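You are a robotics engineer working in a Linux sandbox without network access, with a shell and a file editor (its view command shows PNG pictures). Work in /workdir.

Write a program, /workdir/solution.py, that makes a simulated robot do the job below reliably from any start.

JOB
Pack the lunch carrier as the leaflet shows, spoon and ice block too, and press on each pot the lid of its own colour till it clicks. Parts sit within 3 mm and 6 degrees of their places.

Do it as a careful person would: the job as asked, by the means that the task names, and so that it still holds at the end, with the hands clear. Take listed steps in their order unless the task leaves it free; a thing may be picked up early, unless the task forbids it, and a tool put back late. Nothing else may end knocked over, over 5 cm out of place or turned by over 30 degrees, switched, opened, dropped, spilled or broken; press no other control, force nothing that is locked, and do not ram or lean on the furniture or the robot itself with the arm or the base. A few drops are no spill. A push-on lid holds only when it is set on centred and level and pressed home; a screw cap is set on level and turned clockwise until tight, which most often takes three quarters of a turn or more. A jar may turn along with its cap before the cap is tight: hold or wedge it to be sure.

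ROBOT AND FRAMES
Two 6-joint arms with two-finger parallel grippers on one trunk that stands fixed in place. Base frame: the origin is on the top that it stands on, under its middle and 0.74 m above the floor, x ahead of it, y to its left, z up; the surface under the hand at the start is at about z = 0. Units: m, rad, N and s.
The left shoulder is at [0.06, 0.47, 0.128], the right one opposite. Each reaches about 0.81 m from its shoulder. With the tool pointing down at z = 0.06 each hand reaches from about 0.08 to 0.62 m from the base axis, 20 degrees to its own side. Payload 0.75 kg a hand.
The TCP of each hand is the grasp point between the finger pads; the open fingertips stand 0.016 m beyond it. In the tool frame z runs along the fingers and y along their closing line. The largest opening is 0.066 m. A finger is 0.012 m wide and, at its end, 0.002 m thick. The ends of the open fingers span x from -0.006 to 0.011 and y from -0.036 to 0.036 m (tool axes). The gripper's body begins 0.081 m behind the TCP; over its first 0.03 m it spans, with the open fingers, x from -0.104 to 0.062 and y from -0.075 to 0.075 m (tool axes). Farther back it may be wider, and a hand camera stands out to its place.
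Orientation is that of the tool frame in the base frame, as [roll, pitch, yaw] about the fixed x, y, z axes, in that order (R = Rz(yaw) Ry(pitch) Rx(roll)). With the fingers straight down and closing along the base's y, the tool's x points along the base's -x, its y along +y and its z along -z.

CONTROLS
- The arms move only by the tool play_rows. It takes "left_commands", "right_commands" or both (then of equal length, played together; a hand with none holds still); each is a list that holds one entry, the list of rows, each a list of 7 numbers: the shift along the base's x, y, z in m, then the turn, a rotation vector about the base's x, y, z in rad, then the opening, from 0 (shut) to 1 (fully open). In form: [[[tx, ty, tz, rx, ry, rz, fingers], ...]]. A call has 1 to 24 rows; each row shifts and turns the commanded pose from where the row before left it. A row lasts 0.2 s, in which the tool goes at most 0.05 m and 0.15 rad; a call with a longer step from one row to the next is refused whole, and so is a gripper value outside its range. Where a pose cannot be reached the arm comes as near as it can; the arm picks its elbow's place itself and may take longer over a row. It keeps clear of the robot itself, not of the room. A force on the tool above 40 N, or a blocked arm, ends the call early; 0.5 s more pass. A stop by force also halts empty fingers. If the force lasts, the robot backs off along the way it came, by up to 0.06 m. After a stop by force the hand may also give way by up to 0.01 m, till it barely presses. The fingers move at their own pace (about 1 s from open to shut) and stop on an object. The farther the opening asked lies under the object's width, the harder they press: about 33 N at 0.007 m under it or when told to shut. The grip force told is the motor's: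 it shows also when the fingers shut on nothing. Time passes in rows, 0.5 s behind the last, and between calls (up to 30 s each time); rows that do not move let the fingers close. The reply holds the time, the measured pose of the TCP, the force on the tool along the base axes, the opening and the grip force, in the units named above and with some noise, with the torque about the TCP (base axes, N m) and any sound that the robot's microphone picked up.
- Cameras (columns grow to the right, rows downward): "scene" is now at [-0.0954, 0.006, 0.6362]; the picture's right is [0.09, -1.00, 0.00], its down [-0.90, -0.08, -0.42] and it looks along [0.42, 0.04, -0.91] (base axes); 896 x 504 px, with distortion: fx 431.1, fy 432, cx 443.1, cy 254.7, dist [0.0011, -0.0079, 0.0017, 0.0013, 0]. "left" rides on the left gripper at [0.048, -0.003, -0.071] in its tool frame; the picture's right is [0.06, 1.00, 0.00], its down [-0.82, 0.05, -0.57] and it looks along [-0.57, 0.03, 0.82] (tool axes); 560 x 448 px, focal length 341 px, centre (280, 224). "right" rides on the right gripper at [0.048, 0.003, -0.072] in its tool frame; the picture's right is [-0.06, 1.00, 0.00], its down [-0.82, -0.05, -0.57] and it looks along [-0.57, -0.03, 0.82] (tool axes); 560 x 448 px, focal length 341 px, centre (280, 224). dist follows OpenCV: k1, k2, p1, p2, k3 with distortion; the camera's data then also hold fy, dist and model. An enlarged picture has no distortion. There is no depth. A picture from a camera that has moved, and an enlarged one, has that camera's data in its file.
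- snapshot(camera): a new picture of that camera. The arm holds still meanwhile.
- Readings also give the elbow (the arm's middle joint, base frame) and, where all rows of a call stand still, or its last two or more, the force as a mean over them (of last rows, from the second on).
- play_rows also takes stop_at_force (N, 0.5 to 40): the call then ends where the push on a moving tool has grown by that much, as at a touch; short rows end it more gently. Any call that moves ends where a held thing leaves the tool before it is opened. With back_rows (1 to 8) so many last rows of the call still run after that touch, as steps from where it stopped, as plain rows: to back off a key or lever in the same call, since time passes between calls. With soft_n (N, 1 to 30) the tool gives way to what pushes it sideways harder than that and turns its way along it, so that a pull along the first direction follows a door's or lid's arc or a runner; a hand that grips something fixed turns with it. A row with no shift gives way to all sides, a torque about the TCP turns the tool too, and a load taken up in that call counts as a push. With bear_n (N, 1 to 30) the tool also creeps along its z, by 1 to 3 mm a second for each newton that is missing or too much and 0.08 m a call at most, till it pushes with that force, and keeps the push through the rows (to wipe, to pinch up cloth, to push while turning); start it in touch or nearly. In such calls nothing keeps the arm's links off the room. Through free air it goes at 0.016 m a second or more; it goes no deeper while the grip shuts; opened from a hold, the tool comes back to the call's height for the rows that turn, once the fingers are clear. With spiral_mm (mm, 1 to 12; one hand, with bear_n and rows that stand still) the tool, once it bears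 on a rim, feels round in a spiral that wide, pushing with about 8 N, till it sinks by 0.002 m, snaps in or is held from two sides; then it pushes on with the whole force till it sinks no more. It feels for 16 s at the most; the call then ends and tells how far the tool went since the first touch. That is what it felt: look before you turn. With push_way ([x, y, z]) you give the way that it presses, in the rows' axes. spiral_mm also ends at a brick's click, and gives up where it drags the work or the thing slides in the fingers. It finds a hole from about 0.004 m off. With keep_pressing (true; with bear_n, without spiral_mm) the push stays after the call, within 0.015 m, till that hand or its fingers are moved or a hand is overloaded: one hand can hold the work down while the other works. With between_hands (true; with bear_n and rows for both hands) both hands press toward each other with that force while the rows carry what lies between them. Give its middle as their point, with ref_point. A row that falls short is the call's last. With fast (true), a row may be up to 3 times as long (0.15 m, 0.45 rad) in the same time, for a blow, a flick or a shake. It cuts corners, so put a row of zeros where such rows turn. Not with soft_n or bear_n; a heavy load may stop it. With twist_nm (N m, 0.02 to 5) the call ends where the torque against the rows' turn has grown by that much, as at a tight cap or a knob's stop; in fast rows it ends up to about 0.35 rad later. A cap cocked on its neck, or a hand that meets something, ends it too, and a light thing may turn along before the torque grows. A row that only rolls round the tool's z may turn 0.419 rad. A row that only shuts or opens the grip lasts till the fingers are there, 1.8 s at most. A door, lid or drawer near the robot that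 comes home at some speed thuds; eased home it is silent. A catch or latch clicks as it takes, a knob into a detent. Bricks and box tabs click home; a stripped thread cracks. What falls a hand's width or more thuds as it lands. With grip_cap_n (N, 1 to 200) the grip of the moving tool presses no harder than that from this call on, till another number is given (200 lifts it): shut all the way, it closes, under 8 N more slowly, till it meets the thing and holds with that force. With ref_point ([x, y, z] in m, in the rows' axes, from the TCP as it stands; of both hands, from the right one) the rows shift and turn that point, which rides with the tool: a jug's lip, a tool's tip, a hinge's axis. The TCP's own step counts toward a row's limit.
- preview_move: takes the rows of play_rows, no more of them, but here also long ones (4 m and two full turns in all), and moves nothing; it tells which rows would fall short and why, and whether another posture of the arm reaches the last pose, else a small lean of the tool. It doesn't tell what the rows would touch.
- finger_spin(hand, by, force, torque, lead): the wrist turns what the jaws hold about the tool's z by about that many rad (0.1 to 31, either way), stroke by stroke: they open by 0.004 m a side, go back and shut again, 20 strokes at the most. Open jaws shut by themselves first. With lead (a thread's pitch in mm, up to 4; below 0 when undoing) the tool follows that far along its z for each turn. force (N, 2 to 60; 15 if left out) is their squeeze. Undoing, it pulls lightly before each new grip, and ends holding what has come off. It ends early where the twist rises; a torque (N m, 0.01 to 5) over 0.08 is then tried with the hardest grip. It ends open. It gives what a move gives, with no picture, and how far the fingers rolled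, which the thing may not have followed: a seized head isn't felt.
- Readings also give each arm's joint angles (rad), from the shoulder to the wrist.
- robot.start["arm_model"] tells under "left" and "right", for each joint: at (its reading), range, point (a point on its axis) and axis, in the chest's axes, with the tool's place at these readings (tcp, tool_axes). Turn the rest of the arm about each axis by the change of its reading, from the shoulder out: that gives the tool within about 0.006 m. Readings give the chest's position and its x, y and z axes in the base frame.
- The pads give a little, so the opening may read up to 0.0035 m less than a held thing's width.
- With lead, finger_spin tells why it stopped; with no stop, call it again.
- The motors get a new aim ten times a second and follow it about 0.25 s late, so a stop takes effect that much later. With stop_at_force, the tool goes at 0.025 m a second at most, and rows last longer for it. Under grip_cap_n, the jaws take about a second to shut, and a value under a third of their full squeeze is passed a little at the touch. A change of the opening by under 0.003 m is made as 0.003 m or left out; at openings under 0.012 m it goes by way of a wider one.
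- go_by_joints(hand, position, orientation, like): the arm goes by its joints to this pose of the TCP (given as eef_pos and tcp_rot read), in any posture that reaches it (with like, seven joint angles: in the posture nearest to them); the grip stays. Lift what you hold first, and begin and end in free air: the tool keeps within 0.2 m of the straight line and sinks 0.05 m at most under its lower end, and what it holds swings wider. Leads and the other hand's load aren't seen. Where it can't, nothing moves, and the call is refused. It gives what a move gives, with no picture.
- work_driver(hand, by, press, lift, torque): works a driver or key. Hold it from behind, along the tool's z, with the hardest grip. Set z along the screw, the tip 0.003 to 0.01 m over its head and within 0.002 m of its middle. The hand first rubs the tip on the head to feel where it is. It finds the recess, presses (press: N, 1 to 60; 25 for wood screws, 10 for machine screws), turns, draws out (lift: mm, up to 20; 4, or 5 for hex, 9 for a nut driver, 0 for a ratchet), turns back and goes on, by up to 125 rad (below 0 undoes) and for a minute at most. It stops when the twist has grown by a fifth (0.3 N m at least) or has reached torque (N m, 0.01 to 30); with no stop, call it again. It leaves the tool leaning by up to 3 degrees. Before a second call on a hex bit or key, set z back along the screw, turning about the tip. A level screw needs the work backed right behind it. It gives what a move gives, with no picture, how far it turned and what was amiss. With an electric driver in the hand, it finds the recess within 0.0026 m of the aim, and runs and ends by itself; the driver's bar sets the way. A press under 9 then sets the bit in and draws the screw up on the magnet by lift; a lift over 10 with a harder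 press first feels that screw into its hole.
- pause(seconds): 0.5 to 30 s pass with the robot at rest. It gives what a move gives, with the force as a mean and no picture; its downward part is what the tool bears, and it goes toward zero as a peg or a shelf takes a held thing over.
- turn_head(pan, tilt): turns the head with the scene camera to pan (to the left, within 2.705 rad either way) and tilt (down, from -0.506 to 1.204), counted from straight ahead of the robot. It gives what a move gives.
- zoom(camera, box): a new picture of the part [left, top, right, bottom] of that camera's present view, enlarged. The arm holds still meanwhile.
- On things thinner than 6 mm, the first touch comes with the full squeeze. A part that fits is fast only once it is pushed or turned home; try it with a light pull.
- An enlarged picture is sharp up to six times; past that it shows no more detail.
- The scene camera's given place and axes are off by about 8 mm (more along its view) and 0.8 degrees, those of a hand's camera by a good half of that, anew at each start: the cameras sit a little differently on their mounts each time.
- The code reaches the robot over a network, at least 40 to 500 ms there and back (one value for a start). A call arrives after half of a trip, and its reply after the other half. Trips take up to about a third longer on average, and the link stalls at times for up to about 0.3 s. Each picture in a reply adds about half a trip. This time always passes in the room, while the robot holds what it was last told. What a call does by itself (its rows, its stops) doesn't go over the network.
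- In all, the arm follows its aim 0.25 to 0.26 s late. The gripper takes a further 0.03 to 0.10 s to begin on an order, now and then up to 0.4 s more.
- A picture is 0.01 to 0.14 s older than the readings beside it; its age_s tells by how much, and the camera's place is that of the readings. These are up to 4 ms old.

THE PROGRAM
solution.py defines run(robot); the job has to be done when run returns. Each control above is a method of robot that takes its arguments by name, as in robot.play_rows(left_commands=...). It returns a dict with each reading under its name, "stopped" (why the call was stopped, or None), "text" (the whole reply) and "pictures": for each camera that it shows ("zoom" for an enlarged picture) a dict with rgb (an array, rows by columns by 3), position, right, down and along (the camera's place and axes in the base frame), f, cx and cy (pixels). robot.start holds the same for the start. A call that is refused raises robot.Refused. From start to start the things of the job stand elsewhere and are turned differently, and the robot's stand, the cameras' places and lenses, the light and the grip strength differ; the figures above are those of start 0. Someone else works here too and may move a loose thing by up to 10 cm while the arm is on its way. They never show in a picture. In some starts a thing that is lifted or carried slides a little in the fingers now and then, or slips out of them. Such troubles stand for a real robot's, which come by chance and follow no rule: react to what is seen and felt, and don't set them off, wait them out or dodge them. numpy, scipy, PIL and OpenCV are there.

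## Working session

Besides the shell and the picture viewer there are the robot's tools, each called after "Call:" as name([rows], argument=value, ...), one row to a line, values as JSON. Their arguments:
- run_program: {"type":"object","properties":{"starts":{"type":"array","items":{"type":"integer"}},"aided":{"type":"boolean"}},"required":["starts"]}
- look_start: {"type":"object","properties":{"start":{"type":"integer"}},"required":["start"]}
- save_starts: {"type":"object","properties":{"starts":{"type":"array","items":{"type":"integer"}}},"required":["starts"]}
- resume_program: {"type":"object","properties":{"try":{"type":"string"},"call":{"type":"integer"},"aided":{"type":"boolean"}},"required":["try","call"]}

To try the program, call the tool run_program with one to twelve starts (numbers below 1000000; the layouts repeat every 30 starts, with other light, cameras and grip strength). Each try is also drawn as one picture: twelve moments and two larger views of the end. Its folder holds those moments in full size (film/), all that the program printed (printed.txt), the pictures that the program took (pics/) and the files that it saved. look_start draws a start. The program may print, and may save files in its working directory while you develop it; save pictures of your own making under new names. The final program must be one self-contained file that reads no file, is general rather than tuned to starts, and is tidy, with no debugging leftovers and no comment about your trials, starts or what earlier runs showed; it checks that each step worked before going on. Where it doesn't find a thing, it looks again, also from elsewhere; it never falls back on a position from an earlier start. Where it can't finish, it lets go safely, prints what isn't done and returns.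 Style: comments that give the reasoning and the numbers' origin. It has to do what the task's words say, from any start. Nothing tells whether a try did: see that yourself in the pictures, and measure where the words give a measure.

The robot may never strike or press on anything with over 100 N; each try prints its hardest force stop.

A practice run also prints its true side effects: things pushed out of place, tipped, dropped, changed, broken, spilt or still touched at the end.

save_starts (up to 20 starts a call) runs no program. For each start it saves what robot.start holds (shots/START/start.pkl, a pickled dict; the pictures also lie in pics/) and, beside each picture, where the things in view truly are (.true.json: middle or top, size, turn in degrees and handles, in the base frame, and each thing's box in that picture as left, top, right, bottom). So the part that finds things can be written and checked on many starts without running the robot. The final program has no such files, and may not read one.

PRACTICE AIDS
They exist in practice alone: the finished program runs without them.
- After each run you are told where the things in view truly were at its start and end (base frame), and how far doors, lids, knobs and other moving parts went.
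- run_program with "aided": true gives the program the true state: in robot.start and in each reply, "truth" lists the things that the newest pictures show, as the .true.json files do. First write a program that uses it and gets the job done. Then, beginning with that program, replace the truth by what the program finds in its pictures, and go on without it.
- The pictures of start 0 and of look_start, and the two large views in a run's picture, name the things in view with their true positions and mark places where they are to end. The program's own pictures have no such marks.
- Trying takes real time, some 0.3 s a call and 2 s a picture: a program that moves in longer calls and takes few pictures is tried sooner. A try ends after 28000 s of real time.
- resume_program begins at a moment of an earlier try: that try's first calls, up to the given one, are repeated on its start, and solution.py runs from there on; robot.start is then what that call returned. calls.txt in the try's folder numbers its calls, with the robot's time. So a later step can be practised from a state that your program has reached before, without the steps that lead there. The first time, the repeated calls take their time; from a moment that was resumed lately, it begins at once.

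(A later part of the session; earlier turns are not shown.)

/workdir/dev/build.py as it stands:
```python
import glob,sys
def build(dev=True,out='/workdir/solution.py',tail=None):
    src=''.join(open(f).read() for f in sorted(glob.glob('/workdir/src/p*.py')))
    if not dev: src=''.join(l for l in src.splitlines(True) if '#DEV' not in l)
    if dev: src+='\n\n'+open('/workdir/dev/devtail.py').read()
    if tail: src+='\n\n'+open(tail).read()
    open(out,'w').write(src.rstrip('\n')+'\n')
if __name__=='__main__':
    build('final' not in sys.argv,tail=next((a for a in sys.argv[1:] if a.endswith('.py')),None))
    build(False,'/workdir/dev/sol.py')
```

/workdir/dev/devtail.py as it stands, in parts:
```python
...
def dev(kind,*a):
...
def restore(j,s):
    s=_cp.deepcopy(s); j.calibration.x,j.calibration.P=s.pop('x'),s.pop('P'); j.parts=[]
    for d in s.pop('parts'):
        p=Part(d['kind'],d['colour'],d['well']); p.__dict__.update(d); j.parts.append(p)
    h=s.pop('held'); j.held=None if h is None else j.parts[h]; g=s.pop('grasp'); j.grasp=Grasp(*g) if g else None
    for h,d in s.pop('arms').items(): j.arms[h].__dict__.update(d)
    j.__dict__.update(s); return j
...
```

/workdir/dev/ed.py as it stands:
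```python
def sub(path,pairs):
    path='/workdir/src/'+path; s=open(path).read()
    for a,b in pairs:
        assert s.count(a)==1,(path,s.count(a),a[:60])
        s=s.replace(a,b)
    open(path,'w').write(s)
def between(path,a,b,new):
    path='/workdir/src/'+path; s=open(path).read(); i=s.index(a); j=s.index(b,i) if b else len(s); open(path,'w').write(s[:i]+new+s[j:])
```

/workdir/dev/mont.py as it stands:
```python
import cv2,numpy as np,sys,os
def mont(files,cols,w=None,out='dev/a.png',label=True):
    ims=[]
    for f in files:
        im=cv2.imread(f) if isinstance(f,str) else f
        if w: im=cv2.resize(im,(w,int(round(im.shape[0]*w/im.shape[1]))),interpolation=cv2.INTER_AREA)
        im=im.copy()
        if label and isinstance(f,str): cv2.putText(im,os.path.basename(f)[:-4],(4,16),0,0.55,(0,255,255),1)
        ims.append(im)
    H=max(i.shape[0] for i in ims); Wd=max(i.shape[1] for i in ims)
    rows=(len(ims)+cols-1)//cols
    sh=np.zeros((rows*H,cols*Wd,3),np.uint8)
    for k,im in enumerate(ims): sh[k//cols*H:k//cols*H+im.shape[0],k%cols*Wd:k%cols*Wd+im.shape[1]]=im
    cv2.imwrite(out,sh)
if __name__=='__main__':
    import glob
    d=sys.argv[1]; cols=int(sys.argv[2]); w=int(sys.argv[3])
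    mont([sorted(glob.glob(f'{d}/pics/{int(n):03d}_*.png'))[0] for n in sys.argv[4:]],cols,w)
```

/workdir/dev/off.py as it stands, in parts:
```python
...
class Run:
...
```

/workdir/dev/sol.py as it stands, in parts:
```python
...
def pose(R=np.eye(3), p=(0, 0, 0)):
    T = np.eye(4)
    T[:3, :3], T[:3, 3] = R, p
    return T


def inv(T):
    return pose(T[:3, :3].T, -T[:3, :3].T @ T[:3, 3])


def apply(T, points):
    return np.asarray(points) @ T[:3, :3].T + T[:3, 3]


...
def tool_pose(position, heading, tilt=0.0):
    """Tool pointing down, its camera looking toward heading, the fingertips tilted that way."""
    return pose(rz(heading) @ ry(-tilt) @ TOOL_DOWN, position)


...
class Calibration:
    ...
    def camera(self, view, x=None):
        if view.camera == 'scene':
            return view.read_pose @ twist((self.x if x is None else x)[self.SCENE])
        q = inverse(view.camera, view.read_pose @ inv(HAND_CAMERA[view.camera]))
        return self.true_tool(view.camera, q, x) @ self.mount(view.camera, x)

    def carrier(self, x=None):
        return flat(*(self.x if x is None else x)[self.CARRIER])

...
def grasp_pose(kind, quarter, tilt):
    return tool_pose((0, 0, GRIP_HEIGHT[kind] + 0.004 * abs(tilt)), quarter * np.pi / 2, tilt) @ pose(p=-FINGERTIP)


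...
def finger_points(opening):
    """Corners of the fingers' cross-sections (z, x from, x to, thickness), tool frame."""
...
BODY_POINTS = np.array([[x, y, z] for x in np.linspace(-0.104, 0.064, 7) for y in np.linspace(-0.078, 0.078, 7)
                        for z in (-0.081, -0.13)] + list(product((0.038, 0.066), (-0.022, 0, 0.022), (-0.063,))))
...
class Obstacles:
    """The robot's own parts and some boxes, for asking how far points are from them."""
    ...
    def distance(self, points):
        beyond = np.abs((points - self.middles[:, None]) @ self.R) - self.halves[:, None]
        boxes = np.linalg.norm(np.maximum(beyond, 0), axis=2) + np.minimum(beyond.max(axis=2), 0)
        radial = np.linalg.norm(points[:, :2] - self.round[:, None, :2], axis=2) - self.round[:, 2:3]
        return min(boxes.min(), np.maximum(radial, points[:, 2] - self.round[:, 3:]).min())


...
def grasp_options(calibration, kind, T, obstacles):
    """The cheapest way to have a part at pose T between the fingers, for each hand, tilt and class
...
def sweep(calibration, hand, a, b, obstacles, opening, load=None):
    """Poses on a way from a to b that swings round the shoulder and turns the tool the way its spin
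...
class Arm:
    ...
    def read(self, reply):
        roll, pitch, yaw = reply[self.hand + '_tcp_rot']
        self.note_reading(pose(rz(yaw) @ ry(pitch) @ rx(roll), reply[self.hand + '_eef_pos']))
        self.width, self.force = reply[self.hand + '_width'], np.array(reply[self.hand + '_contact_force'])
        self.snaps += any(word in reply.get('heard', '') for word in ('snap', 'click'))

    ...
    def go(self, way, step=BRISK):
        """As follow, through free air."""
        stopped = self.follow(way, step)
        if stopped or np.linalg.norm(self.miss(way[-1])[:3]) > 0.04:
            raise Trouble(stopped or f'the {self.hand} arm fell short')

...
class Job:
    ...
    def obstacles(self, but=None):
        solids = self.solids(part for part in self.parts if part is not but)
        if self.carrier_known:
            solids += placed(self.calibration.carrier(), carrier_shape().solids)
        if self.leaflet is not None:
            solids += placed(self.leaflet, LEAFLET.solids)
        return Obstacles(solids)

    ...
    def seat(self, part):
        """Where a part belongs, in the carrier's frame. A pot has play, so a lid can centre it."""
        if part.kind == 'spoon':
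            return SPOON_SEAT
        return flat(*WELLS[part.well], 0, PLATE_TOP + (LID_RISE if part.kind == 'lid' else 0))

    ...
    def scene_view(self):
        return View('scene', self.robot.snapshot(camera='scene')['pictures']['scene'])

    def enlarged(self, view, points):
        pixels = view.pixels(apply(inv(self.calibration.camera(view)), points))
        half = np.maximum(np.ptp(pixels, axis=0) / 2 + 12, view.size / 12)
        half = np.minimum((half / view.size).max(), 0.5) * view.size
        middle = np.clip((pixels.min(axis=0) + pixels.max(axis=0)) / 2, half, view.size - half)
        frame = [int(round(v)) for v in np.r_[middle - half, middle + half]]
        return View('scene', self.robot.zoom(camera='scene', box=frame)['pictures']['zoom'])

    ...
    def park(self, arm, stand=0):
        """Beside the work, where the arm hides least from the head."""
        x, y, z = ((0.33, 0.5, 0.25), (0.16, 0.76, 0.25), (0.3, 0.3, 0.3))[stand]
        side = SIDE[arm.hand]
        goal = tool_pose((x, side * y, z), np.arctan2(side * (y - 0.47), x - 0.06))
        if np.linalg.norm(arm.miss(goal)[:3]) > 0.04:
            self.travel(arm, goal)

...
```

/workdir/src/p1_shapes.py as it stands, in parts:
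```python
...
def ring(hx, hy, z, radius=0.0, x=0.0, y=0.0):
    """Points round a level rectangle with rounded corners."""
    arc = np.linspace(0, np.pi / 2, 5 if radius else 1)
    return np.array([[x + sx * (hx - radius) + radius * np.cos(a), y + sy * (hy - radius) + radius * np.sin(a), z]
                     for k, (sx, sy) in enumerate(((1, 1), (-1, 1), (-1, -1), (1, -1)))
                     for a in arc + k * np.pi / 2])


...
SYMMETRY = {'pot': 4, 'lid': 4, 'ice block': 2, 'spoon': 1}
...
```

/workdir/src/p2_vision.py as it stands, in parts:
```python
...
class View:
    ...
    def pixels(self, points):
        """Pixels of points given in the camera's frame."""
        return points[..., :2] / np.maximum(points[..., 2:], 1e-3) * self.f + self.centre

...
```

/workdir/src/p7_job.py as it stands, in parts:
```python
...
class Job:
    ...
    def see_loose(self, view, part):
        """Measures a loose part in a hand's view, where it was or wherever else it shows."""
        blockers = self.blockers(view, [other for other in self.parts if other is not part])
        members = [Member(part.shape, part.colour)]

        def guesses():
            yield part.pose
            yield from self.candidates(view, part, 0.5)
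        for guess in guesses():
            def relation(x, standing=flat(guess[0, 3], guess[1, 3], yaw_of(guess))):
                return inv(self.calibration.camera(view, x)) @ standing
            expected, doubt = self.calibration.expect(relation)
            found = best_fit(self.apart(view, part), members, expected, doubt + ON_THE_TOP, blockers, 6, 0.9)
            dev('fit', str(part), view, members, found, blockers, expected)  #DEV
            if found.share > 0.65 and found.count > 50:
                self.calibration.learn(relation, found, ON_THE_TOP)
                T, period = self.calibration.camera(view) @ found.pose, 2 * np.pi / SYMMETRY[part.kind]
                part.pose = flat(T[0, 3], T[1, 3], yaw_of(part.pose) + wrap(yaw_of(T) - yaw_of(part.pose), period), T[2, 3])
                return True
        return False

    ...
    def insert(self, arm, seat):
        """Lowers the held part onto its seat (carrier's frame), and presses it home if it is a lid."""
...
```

```bash
cd /workdir; cat > /tmp/e2.py <<'E'
import sys; sys.path.insert(0,'/workdir/dev')
from ed import *
sub('p7_job.py',[("if found.share > 0.65 and found.count > 50:","if found.share > 0.55 and found.count > 50:"),
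("2 * np.pi / SYMMETRY[part.kind]\n","2 * np.pi / max(SYMMETRY[part.kind], 2)\n")])
E
python /tmp/e2.py; python dev/build.py; python -c "import solution" ; rm -f dev.txt; cat > dev/rep.py <<'E'
"""short report of runs: troubles, outcome by the logged truth, notable events"""
import sys,glob,pickle,re,numpy as np
NAME={'orange':'carrot pot','green':'pea pot','purple':'plum pot','yellow':'mango pot','red':'beetroot pot'}
def things(r):
    T=r.get('truth') or []
    return T['things'] if isinstance(T,dict) else T
for d in sorted(glob.glob('/workdir/runs/'+sys.argv[1]+'*'),key=lambda s:int(s.split('start')[-1])):
    txt=open(d+'/dev.txt').read().splitlines(); print('==',d.split('/')[-1],txt[-1].split()[0],'moves',sum('MOVE' in l for l in txt),'downs',sum('] hover' in l for l in txt),'seeks',sum('since the first' in l for l in txt),'snaps',sum('heard: snap' in l for l in txt))
    for l in txt:
        if 'TROUBLE' in l or 'Error' in l or ('heard' in l and 'snap' not in l) or ('TEXT' in l and not re.search('as much as was asked|snap|first touch|sank and bears',l)): print('  ',l[:170])
E
```

```text
(no output)
```

Call:
run_program(starts=[8,9,10,11,12,13,14,15], aided=true)

```text
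start 8: the program ran to its end; ended at 622 s after 351 calls; force stops 0; side effects: none; picture: runs/014_start8/film.png
truly, at the start (base frame, m): lunch carrier middle [0.327, 0.023, 0.014], turned -89.0 degrees; carrot pot middle [0.275, 0.34, 0.022], turned 61.0 degrees; pea pot middle [0.045, 0.288, 0.022], turned 3.0 degrees; plum pot middle [0.151, -0.073, 0.022], turned 86.0 degrees; mango pot middle [0.352, 0.242, 0.022], turned 121.0 degrees; beetroot pot middle [0.449, 0.255, 0.022], turned -2.0 degrees; ice block middle [0.598, 0.32, 0.032], turned 51.0 degrees; feeding spoon middle [0.5, -0.425, 0.006], turned 86.0 degrees; orange pot lid middle [0.372, -0.282, 0.007], turned -107.0 degrees; green pot lid middle [0.234, -0.236, 0.007], turned 79.0 degrees; purple pot lid middle [0.346, -0.386, 0.007], turned -125.0 degrees; yellow pot lid middle [0.211, -0.399, 0.007], turned 44.0 degrees; red pot lid middle [0.346, -0.159, 0.007], turned 8.0 degrees; leaflet middle [0.586, -0.061, 0.133], turned -82.0 degrees
truly, at the end (base frame, m): lunch carrier middle [0.328, 0.024, 0.014], turned -90.0 degrees; carrot pot middle [0.389, 0.103, 0.032], turned 0.0 degrees; pea pot middle [0.388, 0.023, 0.032], turned -90.0 degrees; plum pot middle [0.389, -0.057, 0.032], turned 91.0 degrees; mango pot middle [0.309, 0.104, 0.032], turned 90.0 degrees; beetroot pot middle [0.31, 0.024, 0.032], turned -90.0 degrees; ice block middle [0.309, -0.056, 0.042], turned -90.0 degrees; feeding spoon middle [0.245, 0.032, 0.024], turned -89.0 degrees; orange pot lid middle [0.389, 0.103, 0.052], turned -90.0 degrees; green pot lid middle [0.388, 0.023, 0.052], turned 90.0 degrees; purple pot lid middle [0.389, -0.057, 0.052], turned -89.0 degrees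; yellow pot lid middle [0.309, 0.104, 0.052], turned -90.0 degrees; red pot lid middle [0.31, 0.024, 0.052], turned 0.0 degrees
The carrier is packed.
real 552 cpu 21 pics 77

start 9: the program ran to its end; ended at 709 s after 421 calls; force stops 0; side effects: none; picture: runs/014_start9/film.png
truly, at the start (base frame, m): lunch carrier middle [0.258, -0.041, 0.014], turned -94.0 degrees; carrot pot middle [0.199, 0.196, 0.022], turned 87.0 degrees; pea pot middle [0.365, 0.322, 0.022], turned -43.0 degrees; plum pot middle [0.056, 0.108, 0.022], turned 130.0 degrees; mango pot middle [0.473, 0.313, 0.022], turned 171.0 degrees; beetroot pot middle [0.073, 0.269, 0.022], turned -170.0 degrees; ice block middle [0.27, 0.138, 0.032], turned 131.0 degrees; feeding spoon middle [0.342, -0.443, 0.006], turned 11.0 degrees; orange pot lid middle [0.228, -0.229, 0.007], turned -126.0 degrees; green pot lid middle [0.069, -0.092, 0.007], turned 52.0 degrees; purple pot lid middle [0.328, -0.283, 0.007], turned -158.0 degrees; yellow pot lid middle [0.178, -0.316, 0.007], turned -10.0 degrees; red pot lid middle [0.512, -0.324, 0.007], turned 98.0 degrees; leaflet middle [0.502, -0.044, 0.133], turned -93.0 degrees
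truly, at the end (base frame, m): lunch carrier middle [0.259, -0.041, 0.014], turned -94.0 degrees; carrot pot middle [0.326, 0.035, 0.032], turned 86.0 degrees; pea pot middle [0.321, -0.046, 0.032], turned -94.0 degrees; plum pot middle [0.314, -0.124, 0.032], turned -94.0 degrees; mango pot middle [0.245, 0.04, 0.032], turned 86.0 degrees; beetroot pot middle [0.239, -0.04, 0.032], turned 176.0 degrees; ice block middle [0.335, 0.347, 0.025], turned -23.0 degrees; feeding spoon middle [0.176, -0.029, 0.024], turned -94.0 degrees; orange pot lid middle [0.326, 0.035, 0.052], turned -94.0 degrees; green pot lid middle [0.321, -0.046, 0.052], turned 176.0 degrees; purple pot lid middle [0.314, -0.124, 0.052], turned 176.0 degrees; yellow pot lid middle [0.245, 0.04, 0.052], turned -4.0 degrees; red pot lid middle [0.239, -0.04, 0.052], turned -94.0 degrees
stopped in row 12 (left hand): the held thing left the tool; the commanded pose is now the measured one
the blue ice block is not where it was
the blue ice block does not go in
stopped in row 12 (left hand): the held thing left the tool; the commanded pose is now the measured one
Not done: blue ice block
real 661 cpu 20 pics 91

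start 10: the program ran to its end; ended at 628 s after 370 calls; force stops 0; side effects: none; picture: runs/014_start10/film.png
truly, at the start (base frame, m): lunch carrier middle [0.229, -0.135, 0.014], turned -107.0 degrees; carrot pot middle [0.046, 0.145, 0.022], turned 145.0 degrees; pea pot middle [0.403, 0.299, 0.022], turned -163.0 degrees; plum pot middle [0.286, 0.139, 0.022], turned -31.0 degrees; mango pot middle [0.131, 0.277, 0.022], turned 17.0 degrees; beetroot pot middle [0.41, 0.128, 0.022], turned -44.0 degrees; ice block middle [0.22, 0.256, 0.032], turned -90.0 degrees; feeding spoon middle [0.346, -0.464, 0.006], turned -74.0 degrees; orange pot lid middle [0.185, -0.363, 0.007], turned -123.0 degrees; green pot lid middle [0.194, -0.463, 0.007], turned 180.0 degrees; purple pot lid middle [0.543, -0.33, 0.007], turned 18.0 degrees; yellow pot lid middle [0.276, -0.346, 0.007], turned -176.0 degrees; red pot lid middle [0.446, -0.317, 0.007], turned -28.0 degrees; leaflet middle [0.597, -0.017, 0.133], turned -85.0 degrees
truly, at the end (base frame, m): lunch carrier middle [0.23, -0.134, 0.014], turned -107.0 degrees; carrot pot middle [0.312, -0.075, 0.032], turned 163.0 degrees; pea pot middle [0.288, -0.153, 0.032], turned 73.0 degrees; plum pot middle [0.263, -0.23, 0.032], turned -107.0 degrees; mango pot middle [0.234, -0.052, 0.032], turned 73.0 degrees; beetroot pot middle [0.211, -0.128, 0.032], turned -107.0 degrees; ice block middle [0.187, -0.206, 0.042], turned -107.0 degrees; feeding spoon middle [0.152, -0.104, 0.024], turned -108.0 degrees; orange pot lid middle [0.312, -0.075, 0.052], turned -107.0 degrees; green pot lid middle [0.288, -0.153, 0.052], turned -107.0 degrees; purple pot lid middle [0.263, -0.23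, 0.052], turned 163.0 degrees; yellow pot lid middle [0.234, -0.052, 0.052], turned -107.0 degrees; red pot lid middle [0.211, -0.128, 0.052], turned 73.0 degrees
The carrier is packed.
real 540 cpu 33 pics 88

start 11: the program ran to its end; ended at 627 s after 373 calls; force stops 0; side effects: none; picture: runs/014_start11/film.png
truly, at the start (base frame, m): lunch carrier middle [0.351, -0.004, 0.014], turned -93.0 degrees; carrot pot middle [0.388, 0.202, 0.022], turned 159.0 degrees; pea pot middle [0.146, 0.335, 0.022], turned -50.0 degrees; plum pot middle [0.252, 0.271, 0.022], turned 83.0 degrees; mango pot middle [0.261, 0.416, 0.022], turned 105.0 degrees; beetroot pot middle [0.523, 0.352, 0.022], turned 87.0 degrees; ice block middle [0.213, 0.198, 0.032], turned -66.0 degrees; feeding spoon middle [0.369, -0.432, 0.006], turned 98.0 degrees; orange pot lid middle [0.289, -0.196, 0.007], turned -73.0 degrees; green pot lid middle [0.191, -0.061, 0.007], turned 18.0 degrees; purple pot lid middle [0.317, -0.302, 0.007], turned 9.0 degrees; yellow pot lid middle [0.181, -0.26, 0.007], turned -77.0 degrees; red pot lid middle [0.418, -0.271, 0.007], turned -152.0 degrees; leaflet middle [0.597, -0.001, 0.133], turned -93.0 degrees
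truly, at the end (base frame, m): lunch carrier middle [0.351, -0.003, 0.014], turned -93.0 degrees; carrot pot middle [0.416, 0.074, 0.032], turned 87.0 degrees; pea pot middle [0.412, -0.007, 0.032], turned 87.0 degrees; plum pot middle [0.409, -0.086, 0.032], turned -3.0 degrees; mango pot middle [0.336, 0.079, 0.032], turned -3.0 degrees; beetroot pot middle [0.332, -0.002, 0.032], turned -3.0 degrees; ice block middle [0.327, -0.081, 0.042], turned 87.0 degrees; feeding spoon middle [0.268, 0.007, 0.024], turned -93.0 degrees; orange pot lid middle [0.416, 0.074, 0.052], turned 87.0 degrees; green pot lid middle [0.412, -0.007, 0.052], turned -3.0 degrees; purple pot lid middle [0.409, -0.086, 0.052], turned 87.0 degrees; yellow pot lid middle [0.336, 0.079, 0.052], turned 87.0 degrees; red pot lid middle [0.332, -0.002, 0.052], turned -93.0 degrees
The carrier is packed.
real 558 cpu 29 pics 82

start 12: the program ran to its end; ended at 535 s after 330 calls; force stops 0; side effects: none; picture: runs/014_start12/film.png
truly, at the start (base frame, m): lunch carrier middle [0.315, 0.063, 0.014], turned 90.0 degrees; carrot pot middle [0.061, 0.266, 0.022], turned -126.0 degrees; pea pot middle [0.124, 0.165, 0.022], turned 133.0 degrees; plum pot middle [0.239, 0.296, 0.022], turned 4.0 degrees; mango pot middle [0.29, 0.53, 0.022], turned -178.0 degrees; beetroot pot middle [0.419, 0.406, 0.022], turned -151.0 degrees; ice block middle [0.339, 0.352, 0.032], turned -6.0 degrees; feeding spoon middle [0.208, -0.342, 0.006], turned -7.0 degrees; orange pot lid middle [0.289, -0.194, 0.007], turned 176.0 degrees; green pot lid middle [0.133, -0.191, 0.007], turned -96.0 degrees; purple pot lid middle [0.546, -0.095, 0.007], turned -173.0 degrees; yellow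 pot lid middle [0.101, -0.027, 0.007], turned -12.0 degrees; red pot lid middle [0.367, -0.198, 0.007], turned -4.0 degrees; leaflet middle [0.586, 0.213, 0.133], turned -85.0 degrees
truly, at the end (base frame, m): lunch carrier middle [0.315, 0.064, 0.014], turned 90.0 degrees; carrot pot middle [0.254, -0.016, 0.032], turned -90.0 degrees; pea pot middle [0.254, 0.063, 0.032], turned 90.0 degrees; plum pot middle [0.255, 0.143, 0.032], turned -90.0 degrees; mango pot middle [0.334, -0.016, 0.032], turned 90.0 degrees; beetroot pot middle [0.335, 0.063, 0.032], turned -90.0 degrees; ice block middle [0.334, 0.144, 0.042], turned -90.0 degrees; feeding spoon middle [0.399, 0.058, 0.024], turned 90.0 degrees; orange pot lid middle [0.254, -0.016, 0.052], turned -90.0 degrees; green pot lid middle [0.254, 0.063, 0.052], turned -90.0 degrees; purple pot lid middle [0.255, 0.143, 0.052], turned 180.0 degrees; yellow pot lid middle [0.334, -0.016, 0.052], turned 90.0 degrees; red pot lid middle [0.335, 0.063, 0.052], turned 0.0 degrees; leaflet middle [0.586, 0.213, 0.133], turned -85.0 degrees
The carrier is packed.
real 472 cpu 19 pics 78

start 13: the program ran to its end; ended at 471 s after 295 calls; force stops 0; side effects: none; picture: runs/014_start13/film.png
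truly, at the start (base frame, m): lunch carrier middle [0.253, -0.066, 0.014], turned -90.0 degrees; carrot pot middle [0.076, 0.296, 0.022], turned 130.0 degrees; pea pot middle [0.296, 0.383, 0.022], turned -90.0 degrees; plum pot middle [0.147, 0.109, 0.022], turned 120.0 degrees; mango pot middle [0.178, 0.266, 0.022], turned 90.0 degrees; beetroot pot middle [0.371, 0.239, 0.022], turned 21.0 degrees; ice block middle [0.399, 0.044, 0.032], turned -20.0 degrees; feeding spoon middle [0.471, -0.327, 0.006], turned 23.0 degrees; orange pot lid middle [0.345, -0.245, 0.007], turned -27.0 degrees; green pot lid middle [0.109, -0.289, 0.007], turned -151.0 degrees; purple pot lid middle [0.096, -0.049, 0.007], turned 105.0 degrees; yellow pot lid middle [0.289, -0.446, 0.007], turned 25.0 degrees; red pot lid middle [0.254, -0.347, 0.007], turned 5.0 degrees; leaflet middle [0.553, -0.05, 0.133], turned -93.0 degrees
truly, at the end (base frame, m): lunch carrier middle [0.253, -0.066, 0.014], turned -89.0 degrees; carrot pot middle [0.313, 0.014, 0.032], turned -180.0 degrees; pea pot middle [0.315, -0.066, 0.032], turned -90.0 degrees; plum pot middle [0.314, -0.146, 0.032], turned -89.0 degrees; mango pot middle [0.234, 0.014, 0.032], turned 90.0 degrees; beetroot pot middle [0.235, -0.066, 0.032], turned 0.0 degrees; ice block middle [0.234, -0.147, 0.042], turned -90.0 degrees; feeding spoon middle [0.471, -0.327, 0.006], turned 23.0 degrees; orange pot lid middle [0.313, 0.014, 0.052], turned 0.0 degrees; green pot lid middle [0.315, -0.066, 0.052], turned -90.0 degrees; purple pot lid middle [0.314, -0.146, 0.052], turned 91.0 degrees; yellow pot lid middle [0.234, 0.014, 0.052], turned 90.0 degrees; red pot lid middle [0.235, -0.066, 0.052], turned 90.0 degrees
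no arm has room to take it there
no arm has room to take it there
no arm has room to take it there
Not done: pink spoon
real 430 cpu 23 pics 73

start 14: the program ran to its end; ended at 532 s after 331 calls; force stops 0; side effects: none; picture: runs/014_start14/film.png
truly, at the start (base frame, m): lunch carrier middle [0.306, 0.0, 0.014], turned -90.0 degrees; carrot pot middle [0.245, 0.265, 0.022], turned 35.0 degrees; pea pot middle [0.326, 0.176, 0.022], turned 45.0 degrees; plum pot middle [0.425, 0.351, 0.022], turned -17.0 degrees; mango pot middle [0.125, -0.008, 0.022], turned 176.0 degrees; beetroot pot middle [0.351, 0.278, 0.022], turned 175.0 degrees; ice block middle [0.146, 0.318, 0.032], turned -110.0 degrees; feeding spoon middle [0.429, -0.394, 0.006], turned -87.0 degrees; orange pot lid middle [0.393, -0.233, 0.007], turned 39.0 degrees; green pot lid middle [0.181, -0.361, 0.007], turned -78.0 degrees; purple pot lid middle [0.321, -0.351, 0.007], turned -56.0 degrees; yellow pot lid middle [0.297, -0.223, 0.007], turned 90.0 degrees; red pot lid middle [0.552, -0.351, 0.007], turned -50.0 degrees; leaflet middle [0.572, 0.014, 0.133], turned -88.0 degrees
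truly, at the end (base frame, m): lunch carrier middle [0.307, 0.001, 0.014], turned -90.0 degrees; carrot pot middle [0.367, 0.08, 0.032], turned 0.0 degrees; pea pot middle [0.368, 0.002, 0.032], turned 0.0 degrees; plum pot middle [0.367, -0.08, 0.032], turned 90.0 degrees; mango pot middle [0.287, 0.081, 0.032], turned 180.0 degrees; beetroot pot middle [0.287, 0.001, 0.032], turned 90.0 degrees; ice block middle [0.288, -0.08, 0.042], turned 90.0 degrees; feeding spoon middle [0.223, 0.006, 0.024], turned -90.0 degrees; orange pot lid middle [0.367, 0.08, 0.052], turned 0.0 degrees; green pot lid middle [0.368, 0.002, 0.052], turned 180.0 degrees; purple pot lid middle [0.367, -0.08, 0.052], turned 0.0 degrees; yellow pot lid middle [0.287, 0.081, 0.052], turned 180.0 degrees; red pot lid middle [0.287, 0.001, 0.052], turned 0.0 degrees
stopped in row 12 (left hand): the held thing left the tool; the commanded pose is now the measured one
The carrier is packed.
real 485 cpu 18 pics 78

start 15: the program ran to its end; ended at 640 s after 375 calls; force stops 0; side effects: none; picture: runs/014_start15/film.png
truly, at the start (base frame, m): lunch carrier middle [0.209, 0.069, 0.014], turned -92.0 degrees; carrot pot middle [0.41, 0.271, 0.022], turned 140.0 degrees; pea pot middle [0.262, 0.26, 0.022], turned 16.0 degrees; plum pot middle [0.368, 0.149, 0.022], turned -46.0 degrees; mango pot middle [0.2, 0.381, 0.022], turned 26.0 degrees; beetroot pot middle [0.376, 0.422, 0.022], turned -51.0 degrees; ice block middle [0.331, 0.503, 0.032], turned 178.0 degrees; feeding spoon middle [0.468, -0.291, 0.006], turned 11.0 degrees; orange pot lid middle [0.415, -0.169, 0.007], turned 89.0 degrees; green pot lid middle [0.177, -0.163, 0.007], turned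 -100.0 degrees; purple pot lid middle [0.455, -0.091, 0.007], turned 88.0 degrees; yellow pot lid middle [0.187, -0.31, 0.007], turned 72.0 degrees; red pot lid middle [0.412, 0.019, 0.007], turned 165.0 degrees; leaflet middle [0.613, 0.171, 0.133], turned -91.0 degrees
truly, at the end (base frame, m): lunch carrier middle [0.211, 0.072, 0.014], turned -91.0 degrees; carrot pot middle [0.273, 0.149, 0.032], turned 88.0 degrees; pea pot middle [0.271, 0.069, 0.032], turned -2.0 degrees; plum pot middle [0.269, -0.011, 0.032], turned -91.0 degrees; mango pot middle [0.193, 0.151, 0.032], turned -1.0 degrees; beetroot pot middle [0.192, 0.071, 0.032], turned -91.0 degrees; ice block middle [0.19, -0.007, 0.042], turned 89.0 degrees; feeding spoon middle [0.128, 0.08, 0.024], turned -92.0 degrees; orange pot lid middle [0.273, 0.149, 0.052], turned -92.0 degrees; green pot lid middle [0.271, 0.069, 0.052], turned -92.0 degrees; purple pot lid middle [0.269, -0.011, 0.052], turned -1.0 degrees; yellow pot lid middle [0.193, 0.151, 0.052], turned -1.0 degrees; red pot lid middle [0.192, 0.071, 0.052], turned 89.0 degrees
The carrier is packed.
real 577 cpu 18 pics 79
```

```bash
cd /workdir; python dev/rep.py 014; grep -n "TROUBLE" runs/014_start9/dev.txt | head; awk '/MOVE blue/{f=1} f' runs/014_start9/dev.txt | grep -v "  mv \|as much as" | cut -c1-130 | head -80
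```

```text
== 014_start8 [351] moves 13 downs 12 seeks 0 snaps 5
== 014_start9 [421] moves 14 downs 15 seeks 3 snaps 5
   [319]   TEXT stopped in row 12 (left hand): the held thing left the tool; the commanded pose is now the measured one
   [319] TROUBLE stopped in row 12 (left hand): the held thing left the tool; the commanded pose is now the measured one
   [329] TROUBLE the blue ice block is not where it was
   [410] TROUBLE the blue ice block does not go in
   [417]   TEXT heard: thud
   [417]   TEXT stopped in row 12 (left hand): the held thing left the tool; the commanded pose is now the measured one
   [417] TROUBLE stopped in row 12 (left hand): the held thing left the tool; the commanded pose is now the measured one
== 014_start10 [370] moves 15 downs 12 seeks 0 snaps 5
== 014_start11 [373] moves 14 downs 12 seeks 0 snaps 5
== 014_start12 [330] moves 13 downs 12 seeks 0 snaps 5
== 014_start13 [295] moves 11 downs 11 seeks 0 snaps 5
   [266] TROUBLE no arm has room to take it there
   [269] TROUBLE no arm has room to take it there
   [271] TROUBLE no arm has room to take it there
== 014_start14 [331] moves 13 downs 12 seeks 0 snaps 5
   [58]   TEXT heard: thud
   [58]   TEXT stopped in row 12 (left hand): the held thing left the tool; the commanded pose is now the measured one
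   [58] TROUBLE stopped in row 12 (left hand): the held thing left the tool; the commanded pose is now the measured one
== 014_start15 [375] moves 12 downs 14 seeks 1 snaps 5
576:[319] TROUBLE stopped in row 12 (left hand): the held thing left the tool; the commanded pose is now the measured one
587:[329] TROUBLE the blue ice block is not where it was
773:[410] TROUBLE the blue ice block does not go in
787:[417] TROUBLE stopped in row 12 (left hand): the held thing left the tool; the commanded pose is now the measured one
[308] MOVE blue ice block left 1.2 15 [ 0.239 -0.119  0.01 ]
[313]   fit blue ice block pic70 1.00 n106 d [3.3 1.8 0. ] [ 0  0 22]
[316]   fit blue ice block pic71 1.00 n140 d [ 0.1  0.3 -0. ] [0 1 0]
[318]   TRUE ice block [269 137  32 131   1]
[318] picked blue ice block 0.0232 [ 1.5 -0.3 -0.5 -0.3 -3.6  0.9]
[319]   TRUE ice block [ 317  117   25 -153   90]
[319]   TEXT stopped in row 12 (left hand): the held thing left the tool; the commanded pose is now the measured one
[319] TROUBLE stopped in row 12 (left hand): the held thing left the tool; the commanded pose is now the measured one
[323]   fit carrier pic72 0.69 n90 d [-0.4  0.   1. ] [1 1 0]
[323] survey 0 True []
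[323] MOVE blue ice block left 1.29 15 [ 0.239 -0.119  0.01 ]
[326]   fit blue ice block pic73 0.64 n66 d [ 0.4  1.1 -1.4] [  0   1 -49]
[329]   fit blue ice block pic74 0.53 n77 d [ 6.5  0.  -2.3] [0 2 2]
[329]   fit blue ice block pic74 0.51 n74 d [ 3.  -0.5 -1.9] [ 0  2 23]
[329] TROUBLE the blue ice block is not where it was
[334]   fit carrier pic75 0.69 n84 d [-0.1 -0.1  0.4] [1 1 0]
[334] survey 0 True []
[334] MOVE blue ice block left 1.29 -22 [ 0.24  -0.119  0.01 ]
[337]   fit blue ice block pic76 0.75 n85 d [ 9.4  1.9 -1.7] [ -1  -4 -68]
[340]   fit blue ice block pic77 0.73 n98 d [-0.1 -0.3 -1.6] [ 3 -1 11]
[342]   TRUE ice block [316 119  25 -62  90]
[342] picked blue ice block 0.0232 [ 1.5 -1.6  3.6 -4.3 -6.6  7.3]
[343]   TRUE ice block [317 118 114 -71  90]
[344]   TRUE ice block [ 230 -125  120 -172   90]
[345]   fit held blue ice block pic78 0.88 n114 d [-0.8 -0.5 -3.9] [-4  5 16]
[345]   fit carrier pic78 0.84 n36 d [ 1.2 -0.2 -0.3] [ 0 -2  3]
[346]   TRUE ice block [ 207  -61  115 -160   89]
[347]   fit held blue ice block pic79 0.83 n106 d [0.4 0.  0.2] [ 0 -3  1]
[347]   fit carrier pic79 0.82 n84 d [ 0.  -0.2  0.5] [-2 -3 -1]
[348]   TRUE ice block [ 234 -125  128  125   90]
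[349]   TRUE ice block [ 232 -120   69 -117   90]
[350]   fit held blue ice block pic80 0.83 n120 d [-3.  -0.1 -1.1] [-1 52  4]
[350]   fit carrier pic80 0.90 n66 d [ 0.8 -0.3  0.1] [ 1 -2  1]
[351]   TRUE ice block [ 232 -122   70  -99   87]
[352]   TRUE ice block [ 233 -121   63  -99   87]
[352] hover [ 0.4 -0.1 -2.2 -2.7  1.8 -1.6]
[353]   TRUE ice block [ 232 -123   52  -97   87]
[354]   TRUE ice block [ 233 -120   55 -100   87]
[355]   TRUE ice block [ 233 -125   52  -95   88]
[356]   TRUE ice block [ 233 -125   52 -110   88]
[356] down [  0.6   3.3 -11.1  21.3   3.4  -5.3] [ 0.9 -3.8  9.7]
[357]   TRUE ice block [ 232 -120   96  -94   86]
[358]   TRUE ice block [ 233 -121  119  -94   86]
[359]   TRUE ice block [ 231 -121  118  -90   87]
[360]   fit held blue ice block pic81 0.88 n127 d [ 0.1 -0.   0.3] [0 2 0]
[360]   fit carrier pic81 0.81 n39 d [ 0.7 -0.3 -0.7] [ 0 -1  2]
[361]   TRUE ice block [203 -87 120 -94  87]
[362]   fit held blue ice block pic82 0.87 n122 d [-0.  -0.   0.1] [0 2 0]
[362]   fit carrier pic82 0.85 n106 d [-0.5  0.5  0.7] [-1 -4  1]
[363]   TRUE ice block [ 234 -123  126  -96   88]
[364]   TRUE ice block [ 233 -117   66  -90   86]
[365]   fit held blue ice block pic83 0.84 n116 d [-0.3  0.  -0.2] [0 1 0]
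[365]   fit carrier pic83 0.92 n66 d [ 0.5 -0.1  0.3] [ 0 -1 -1]
[366]   TRUE ice block [ 233 -120   68  -93   87]
[367]   TRUE ice block [ 233 -121   61  -97   87]
[367] hover [ 0.2 -0.7 -0.4 -0.4  2.   1.5]
[368]   TRUE ice block [ 233 -121   54  -94   87]
[369]   TRUE ice block [ 234 -126   52  -97   88]
[370]   TRUE ice block [ 233 -125   56  -97   88]
[371]   TRUE ice block [ 235 -126   52 -109   88]
[372]   TRUE ice block [ 235 -126   52 -119   89]
[372] down [ -1.6   4.2 -11.   29.9   6.7  -6.6] [-1.3  4.3 -1.3]
[373]   TRUE carrot pot [326  35  32  86   0]
[373]   TRUE beetroot pot [239 -41  32 176   0]
[373]   TRUE ice block [ 235 -135   51   72   92]
[373]   TRUE orange pot lid [326  35  52 -94   0]
[373]   TRUE red pot lid [239 -41  52 -94   0]
[373]   TEXT the left tool went since the first touch: [-0.0001, -0.0055, -0.0009]
[373] down [-1.5 12.  -9.4 63.9 -6.8  3.7] [-2.9 -4.7 14.1]
[374]   TRUE ice block [ 259 -124  100  -70   90]
[375]   TRUE ice block [ 258 -124  120  -77   90]
[376]   TRUE ice block [ 228 -124  118  -82   88]
[377]   fit held blue ice block pic84 0.90 n133 d [-0.3  0.   0.6] [1 5 0]
[377]   fit carrier pic84 0.82 n40 d [ 0.7 -0.2 -0.7] [ 0 -1  2]
[378]   TRUE ice block [204 -88 121 -84  88]
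[379]   fit held blue ice block pic85 0.87 n125 d [-0.1 -0.   0.1] [0 4 0]
[379]   fit carrier pic85 0.87 n99 d [0.  0.7 0.6] [-1 -4  0]
[380]   TRUE ice block [ 235 -124  126  -89   89]
[381]   TRUE ice block [ 232 -120   73  -81   88]
[382]   fit held blue ice block pic86 0.89 n127 d [-0.2  0.1 -0.2] [1 2 1]
```

```bash
cd /workdir; grep -B12 -A12 "TROUBLE" runs/014_start14/dev.txt | cut -c1-150
```

```text
[51]   mv l n12 dq [ 2  4 -2  8 -4 -9] miss [ 2.4  1.2 -1.1] [ 5 -8  6] F [ 5.8 -3.9 -0.5] 
[52]   fit purple pot pic16 0.83 n110 d [ 3.   3.4 -0.9] [  1   2 -19]
[53]   mv l n9 dq [-5  7  0  1  1 -7] miss [-0.9 -1.2 -2.2] [4 3 2] F [ 0.3 -0.7  3.3] 
[54]   mv l n2 dq [ 3 -2  2 -5 -3  7] miss [-0.3  0.2 -0.2] [-5  3 -3] F [0.3 0.1 2.4] 
[55]   fit purple pot pic17 0.95 n172 d [-0.6  0.5  1.7] [  0  -1 -11]
[56]   mv l n6 dq [ 0  1 -2 -1 -3  4] miss [ 0.7 -0.7 -0.3] [-2  0 -4] F [ 1.2 -0.2  2.1] 
[57]   TRUE plum pot [423 352  22 -17   0]
[57] picked purple pot 0.0491 [ 0.7 -0.8 -0.2 -2.4 -0.3 -2.1]
[58]   TRUE plum pot [429 346  22 -10   0]
[58]   TEXT heard: thud
[58]   TEXT stopped in row 12 (left hand): the held thing left the tool; the commanded pose is now the measured one
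[58]   mv l n11 dq [ -2 -14  14   1  -3  -6] miss [-2.9  1.   1.3] [-1 -5  2] F [ 1.1  0.  -0.1] STOP
[58] TROUBLE stopped in row 12 (left hand): the held thing left the tool; the commanded pose is now the measured one
[60]   mv l n18 dq [ -2 -15   9   5  -6   3] miss [-2.2  0.1  1.1] [  6 -11  -5] F [4.5 0.9 1.3] 
[62]   fit carrier pic18 0.80 n159 d [ 0.2 -0.2  0.3] [-1  0 -1]
[62] survey 0 True []
[62] MOVE purple pot left 1.72 22 [ 0.369 -0.078  0.01 ]
[63]   mv l n10 dq [  0  11 -22  -2  14  -1] miss [ 2.6 -1.1  1.4] [-1  4  0] F [-6.4  1.7 -1. ] 
[64]   fit purple pot pic19 0.93 n123 d [3.2 0.1 0.7] [  1   0 -80]
[65]   mv l n7 dq [ 1  0  2  5 -4  2] miss [ 0.4  1.2 -0.8] [ 3 -3 -2] F [0.7 0.9 2.3] 
[66]   mv l n1 dq [ 0 -4  4  3 -3 -4] miss [-0.2  0.8  0.3] [ 3 -4  3] F [ 0.8 -0.1  2.8] 
[67]   fit purple pot pic20 0.96 n171 d [-0.9 -0.3 -0. ] [ 0  0 -3]
[68]   mv l n7 dq [-1  2 -6 -7  4 -1] miss [ 0.4 -2.2  0.8] [-6  2  2] F [ 0.1 -0.2  2.6] 
[69]   TRUE plum pot [430 347  22 -10   0]
[69] picked purple pot 0.0491 [ 0.6 -2.1  0.9 -7.1  0.8  4.5]
```

```bash
cd /workdir; cat > /tmp/t5.py <<'E'
import sys; sys.path.insert(0,'/workdir/dev')
from off import *
r=Run('014_start13'); st=[e for e in r.L if e[0]=='mark' and 'spoon' in e[2]][0]
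class R: start=r.L[0][2]
j=restore(Job(R()),st[3]); p=j.parts[10]; print(p.pose.round(3),j.leaflet.round(3))
ob=j.obstacles(p)
for T in (p.pose,j.calibration.carrier()@j.seat(p)):
    o=grasp_options(j.calibration,'spoon',T,ob); print({(k[0][0],round(np.degrees(k[1])),k[2]):round(float(v[0]),1) for k,v in o.items()})
for q in (0,2):
  tool=T@grasp_pose('spoon',q,0.); print(ob.distance(apply(tool,finger_points(.028))),ob.distance(apply(tool,BODY_POINTS)))
E
python /tmp/t5.py; python dev/show2.py 4 330 014_9:73,74,78,80 014_13:60,64 014_14:70,75
```

```text
[[ 0.94  -0.342  0.     0.488]
 [ 0.342  0.94   0.    -0.31 ]
 [ 0.     0.     1.     0.   ]
 [ 0.     0.     0.     1.   ]] [[-0.071  0.998  0.     0.451]
 [-0.998 -0.071  0.    -0.04 ]
 [ 0.     0.     1.     0.   ]
 [ 0.     0.     0.     1.   ]]
{('r', 0, 0): 18.3, ('r', 8, 0): 18.0, ('r', -8, 0): 17.8, ('r', 15, 0): 18.6, ('r', -15, 0): 27.1, ('r', 22, 0): 17.2, ('r', -22, 0): 30.8, ('r', 29, 0): 11.8}
{('l', 0, 0): 1.2, ('l', 8, 0): 0.8, ('l', 15, 0): 1.7, ('l', 22, 0): 3.9, ('l', 29, 0): 4.6, ('l', 0, 2): 4.0, ('l', -8, 2): 1.9, ('l', -15, 2): 4.2, ('l', -22, 2): 4.5, ('r', 0, 0): 0.5, ('r', 8, 0): 0.9, ('r', -8, 0): 0.5, ('r', 15, 0): 1.8, ('r', -15, 0): 0.7, ('r', 22, 0): 4.0, ('r', -22, 0): 1.1, ('r', 29, 0): 4.7, ('r', 0, 2): 0.4, ('r', 8, 2): 0.5, ('r', -8, 2): 0.9, ('r', 15, 2): 0.7, ('r', -15, 2): 3.5, ('r', 22, 2): 1.0, ('r', -22, 2): 4.0, ('r', 29, 2): 1.8}
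0.005491812087098391 0.04465153972709116
0.005491812087098387 0.05166972033986637
```

View /workdir/dev/a.png

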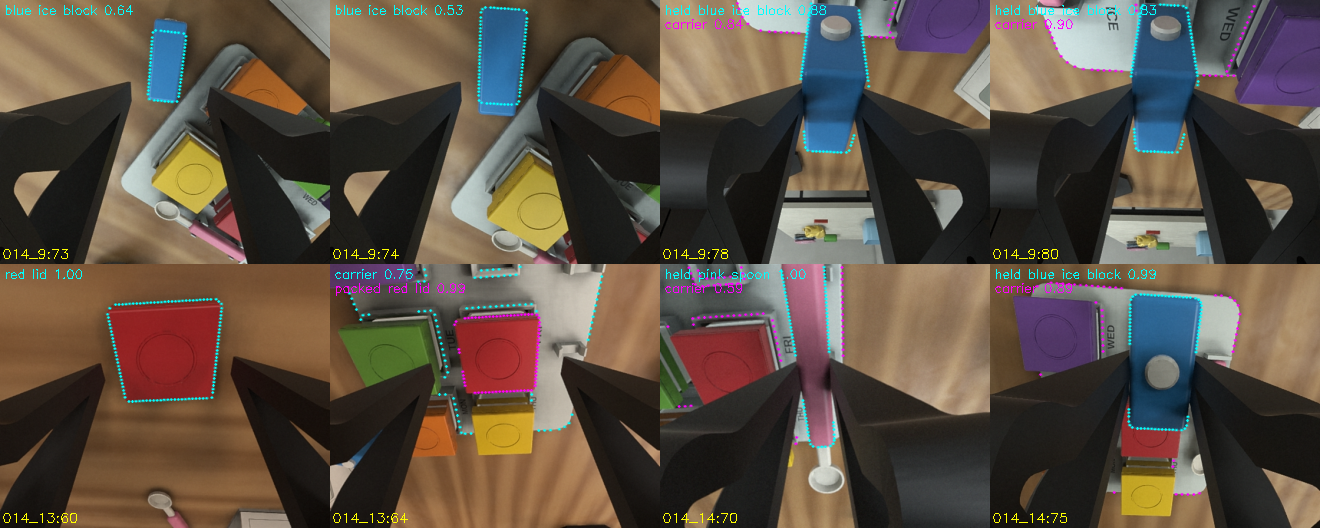

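```bash
cd /workdir; cat > /tmp/exp_body.py <<'E'
def _run(robot):
    job=Job(robot)
    for arm in job.arms.values(): job.park(arm,1)
    robot.turn_head(pan=.6,tilt=.75); arm=job.arms['left']; out=[]
    for heading,tilt in ((-1.05,0),(.5,0),(-1.05,.8),(-1.05,-.7)):
        T=tool_pose((.36,.27,.17),heading,tilt)
        arm.go(sweep(job.calibration,'left',arm.tool,T,Obstacles([]),.066))
        v=job.scene_view(); z=job.enlarged(v,apply(arm.tool,[[x,y,z] for x in (-.12,.1) for y in (-.08,.08) for z in (.02,-.24)]))
        im=np.uint8(np.clip(255*(z.rgb/255)**.55,0,255))[...,::-1].copy(); M=inv(job.calibration.camera(z))@arm.tool
        for zz,c in ((-.081,(0,255,0)),(-.111,(0,255,255))):
            cv2.polylines(im,[np.int32(z.pixels(apply(M,ring(.083,.075,zz,0,-.021,0))))],True,c,1)
        for x in np.arange(-.1,.101,.02): cv2.circle(im,tuple(np.int32(z.pixels(apply(M,[[x,0,-.1]]))[0]).tolist()),2,(0,0,255),-1)
        for p in z.pixels(apply(M,finger_points(.066))): cv2.circle(im,tuple(np.int32(p).tolist()),1,(255,255,0),-1)
        out.append(cv2.resize(im,(800,450)))
    cv2.imwrite('body.png',np.vstack([np.hstack(out[:2]),np.hstack(out[2:])]))
E
python dev/build.py /tmp/exp_body.py
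```

```text
(no output)
```

Call:
run_program(starts=[13], aided=true)

```text
start 13: the program ran to its end; ended at 37 s after 18 calls; force stops 0; side effects: none; picture: runs/015_start13/film.png
truly, at the start (base frame, m): lunch carrier middle [0.253, -0.066, 0.014], turned -90.0 degrees; carrot pot middle [0.076, 0.296, 0.022], turned 130.0 degrees; pea pot middle [0.296, 0.383, 0.022], turned -90.0 degrees; plum pot middle [0.147, 0.109, 0.022], turned 120.0 degrees; mango pot middle [0.178, 0.266, 0.022], turned 90.0 degrees; beetroot pot middle [0.371, 0.239, 0.022], turned 21.0 degrees; ice block middle [0.399, 0.044, 0.032], turned -20.0 degrees; feeding spoon middle [0.471, -0.327, 0.006], turned 23.0 degrees; orange pot lid middle [0.345, -0.245, 0.007], turned -27.0 degrees; green pot lid middle [0.109, -0.289, 0.007], turned -151.0 degrees; purple pot lid middle [0.096, -0.049, 0.007], turned 105.0 degrees; yellow pot lid middle [0.289, -0.446, 0.007], turned 25.0 degrees; red pot lid middle [0.254, -0.347, 0.007], turned 5.0 degrees; leaflet middle [0.553, -0.05, 0.133], turned -93.0 degrees
truly, at the end (base frame, m): lunch carrier middle [0.253, -0.066, 0.014], turned -90.0 degrees; carrot pot middle [0.076, 0.296, 0.022], turned 130.0 degrees; pea pot middle [0.296, 0.383, 0.022], turned -90.0 degrees; plum pot middle [0.147, 0.109, 0.022], turned 120.0 degrees; mango pot middle [0.178, 0.266, 0.022], turned 90.0 degrees; beetroot pot middle [0.371, 0.239, 0.022], turned 21.0 degrees; ice block middle [0.399, 0.044, 0.032], turned -20.0 degrees; feeding spoon middle [0.471, -0.327, 0.006], turned 23.0 degrees; orange pot lid middle [0.345, -0.245, 0.007], turned -27.0 degrees; purple pot lid middle [0.096, -0.049, 0.007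], turned 105.0 degrees; leaflet middle [0.553, -0.05, 0.133], turned -93.0 degrees
real 24 cpu 1 pics 8
```

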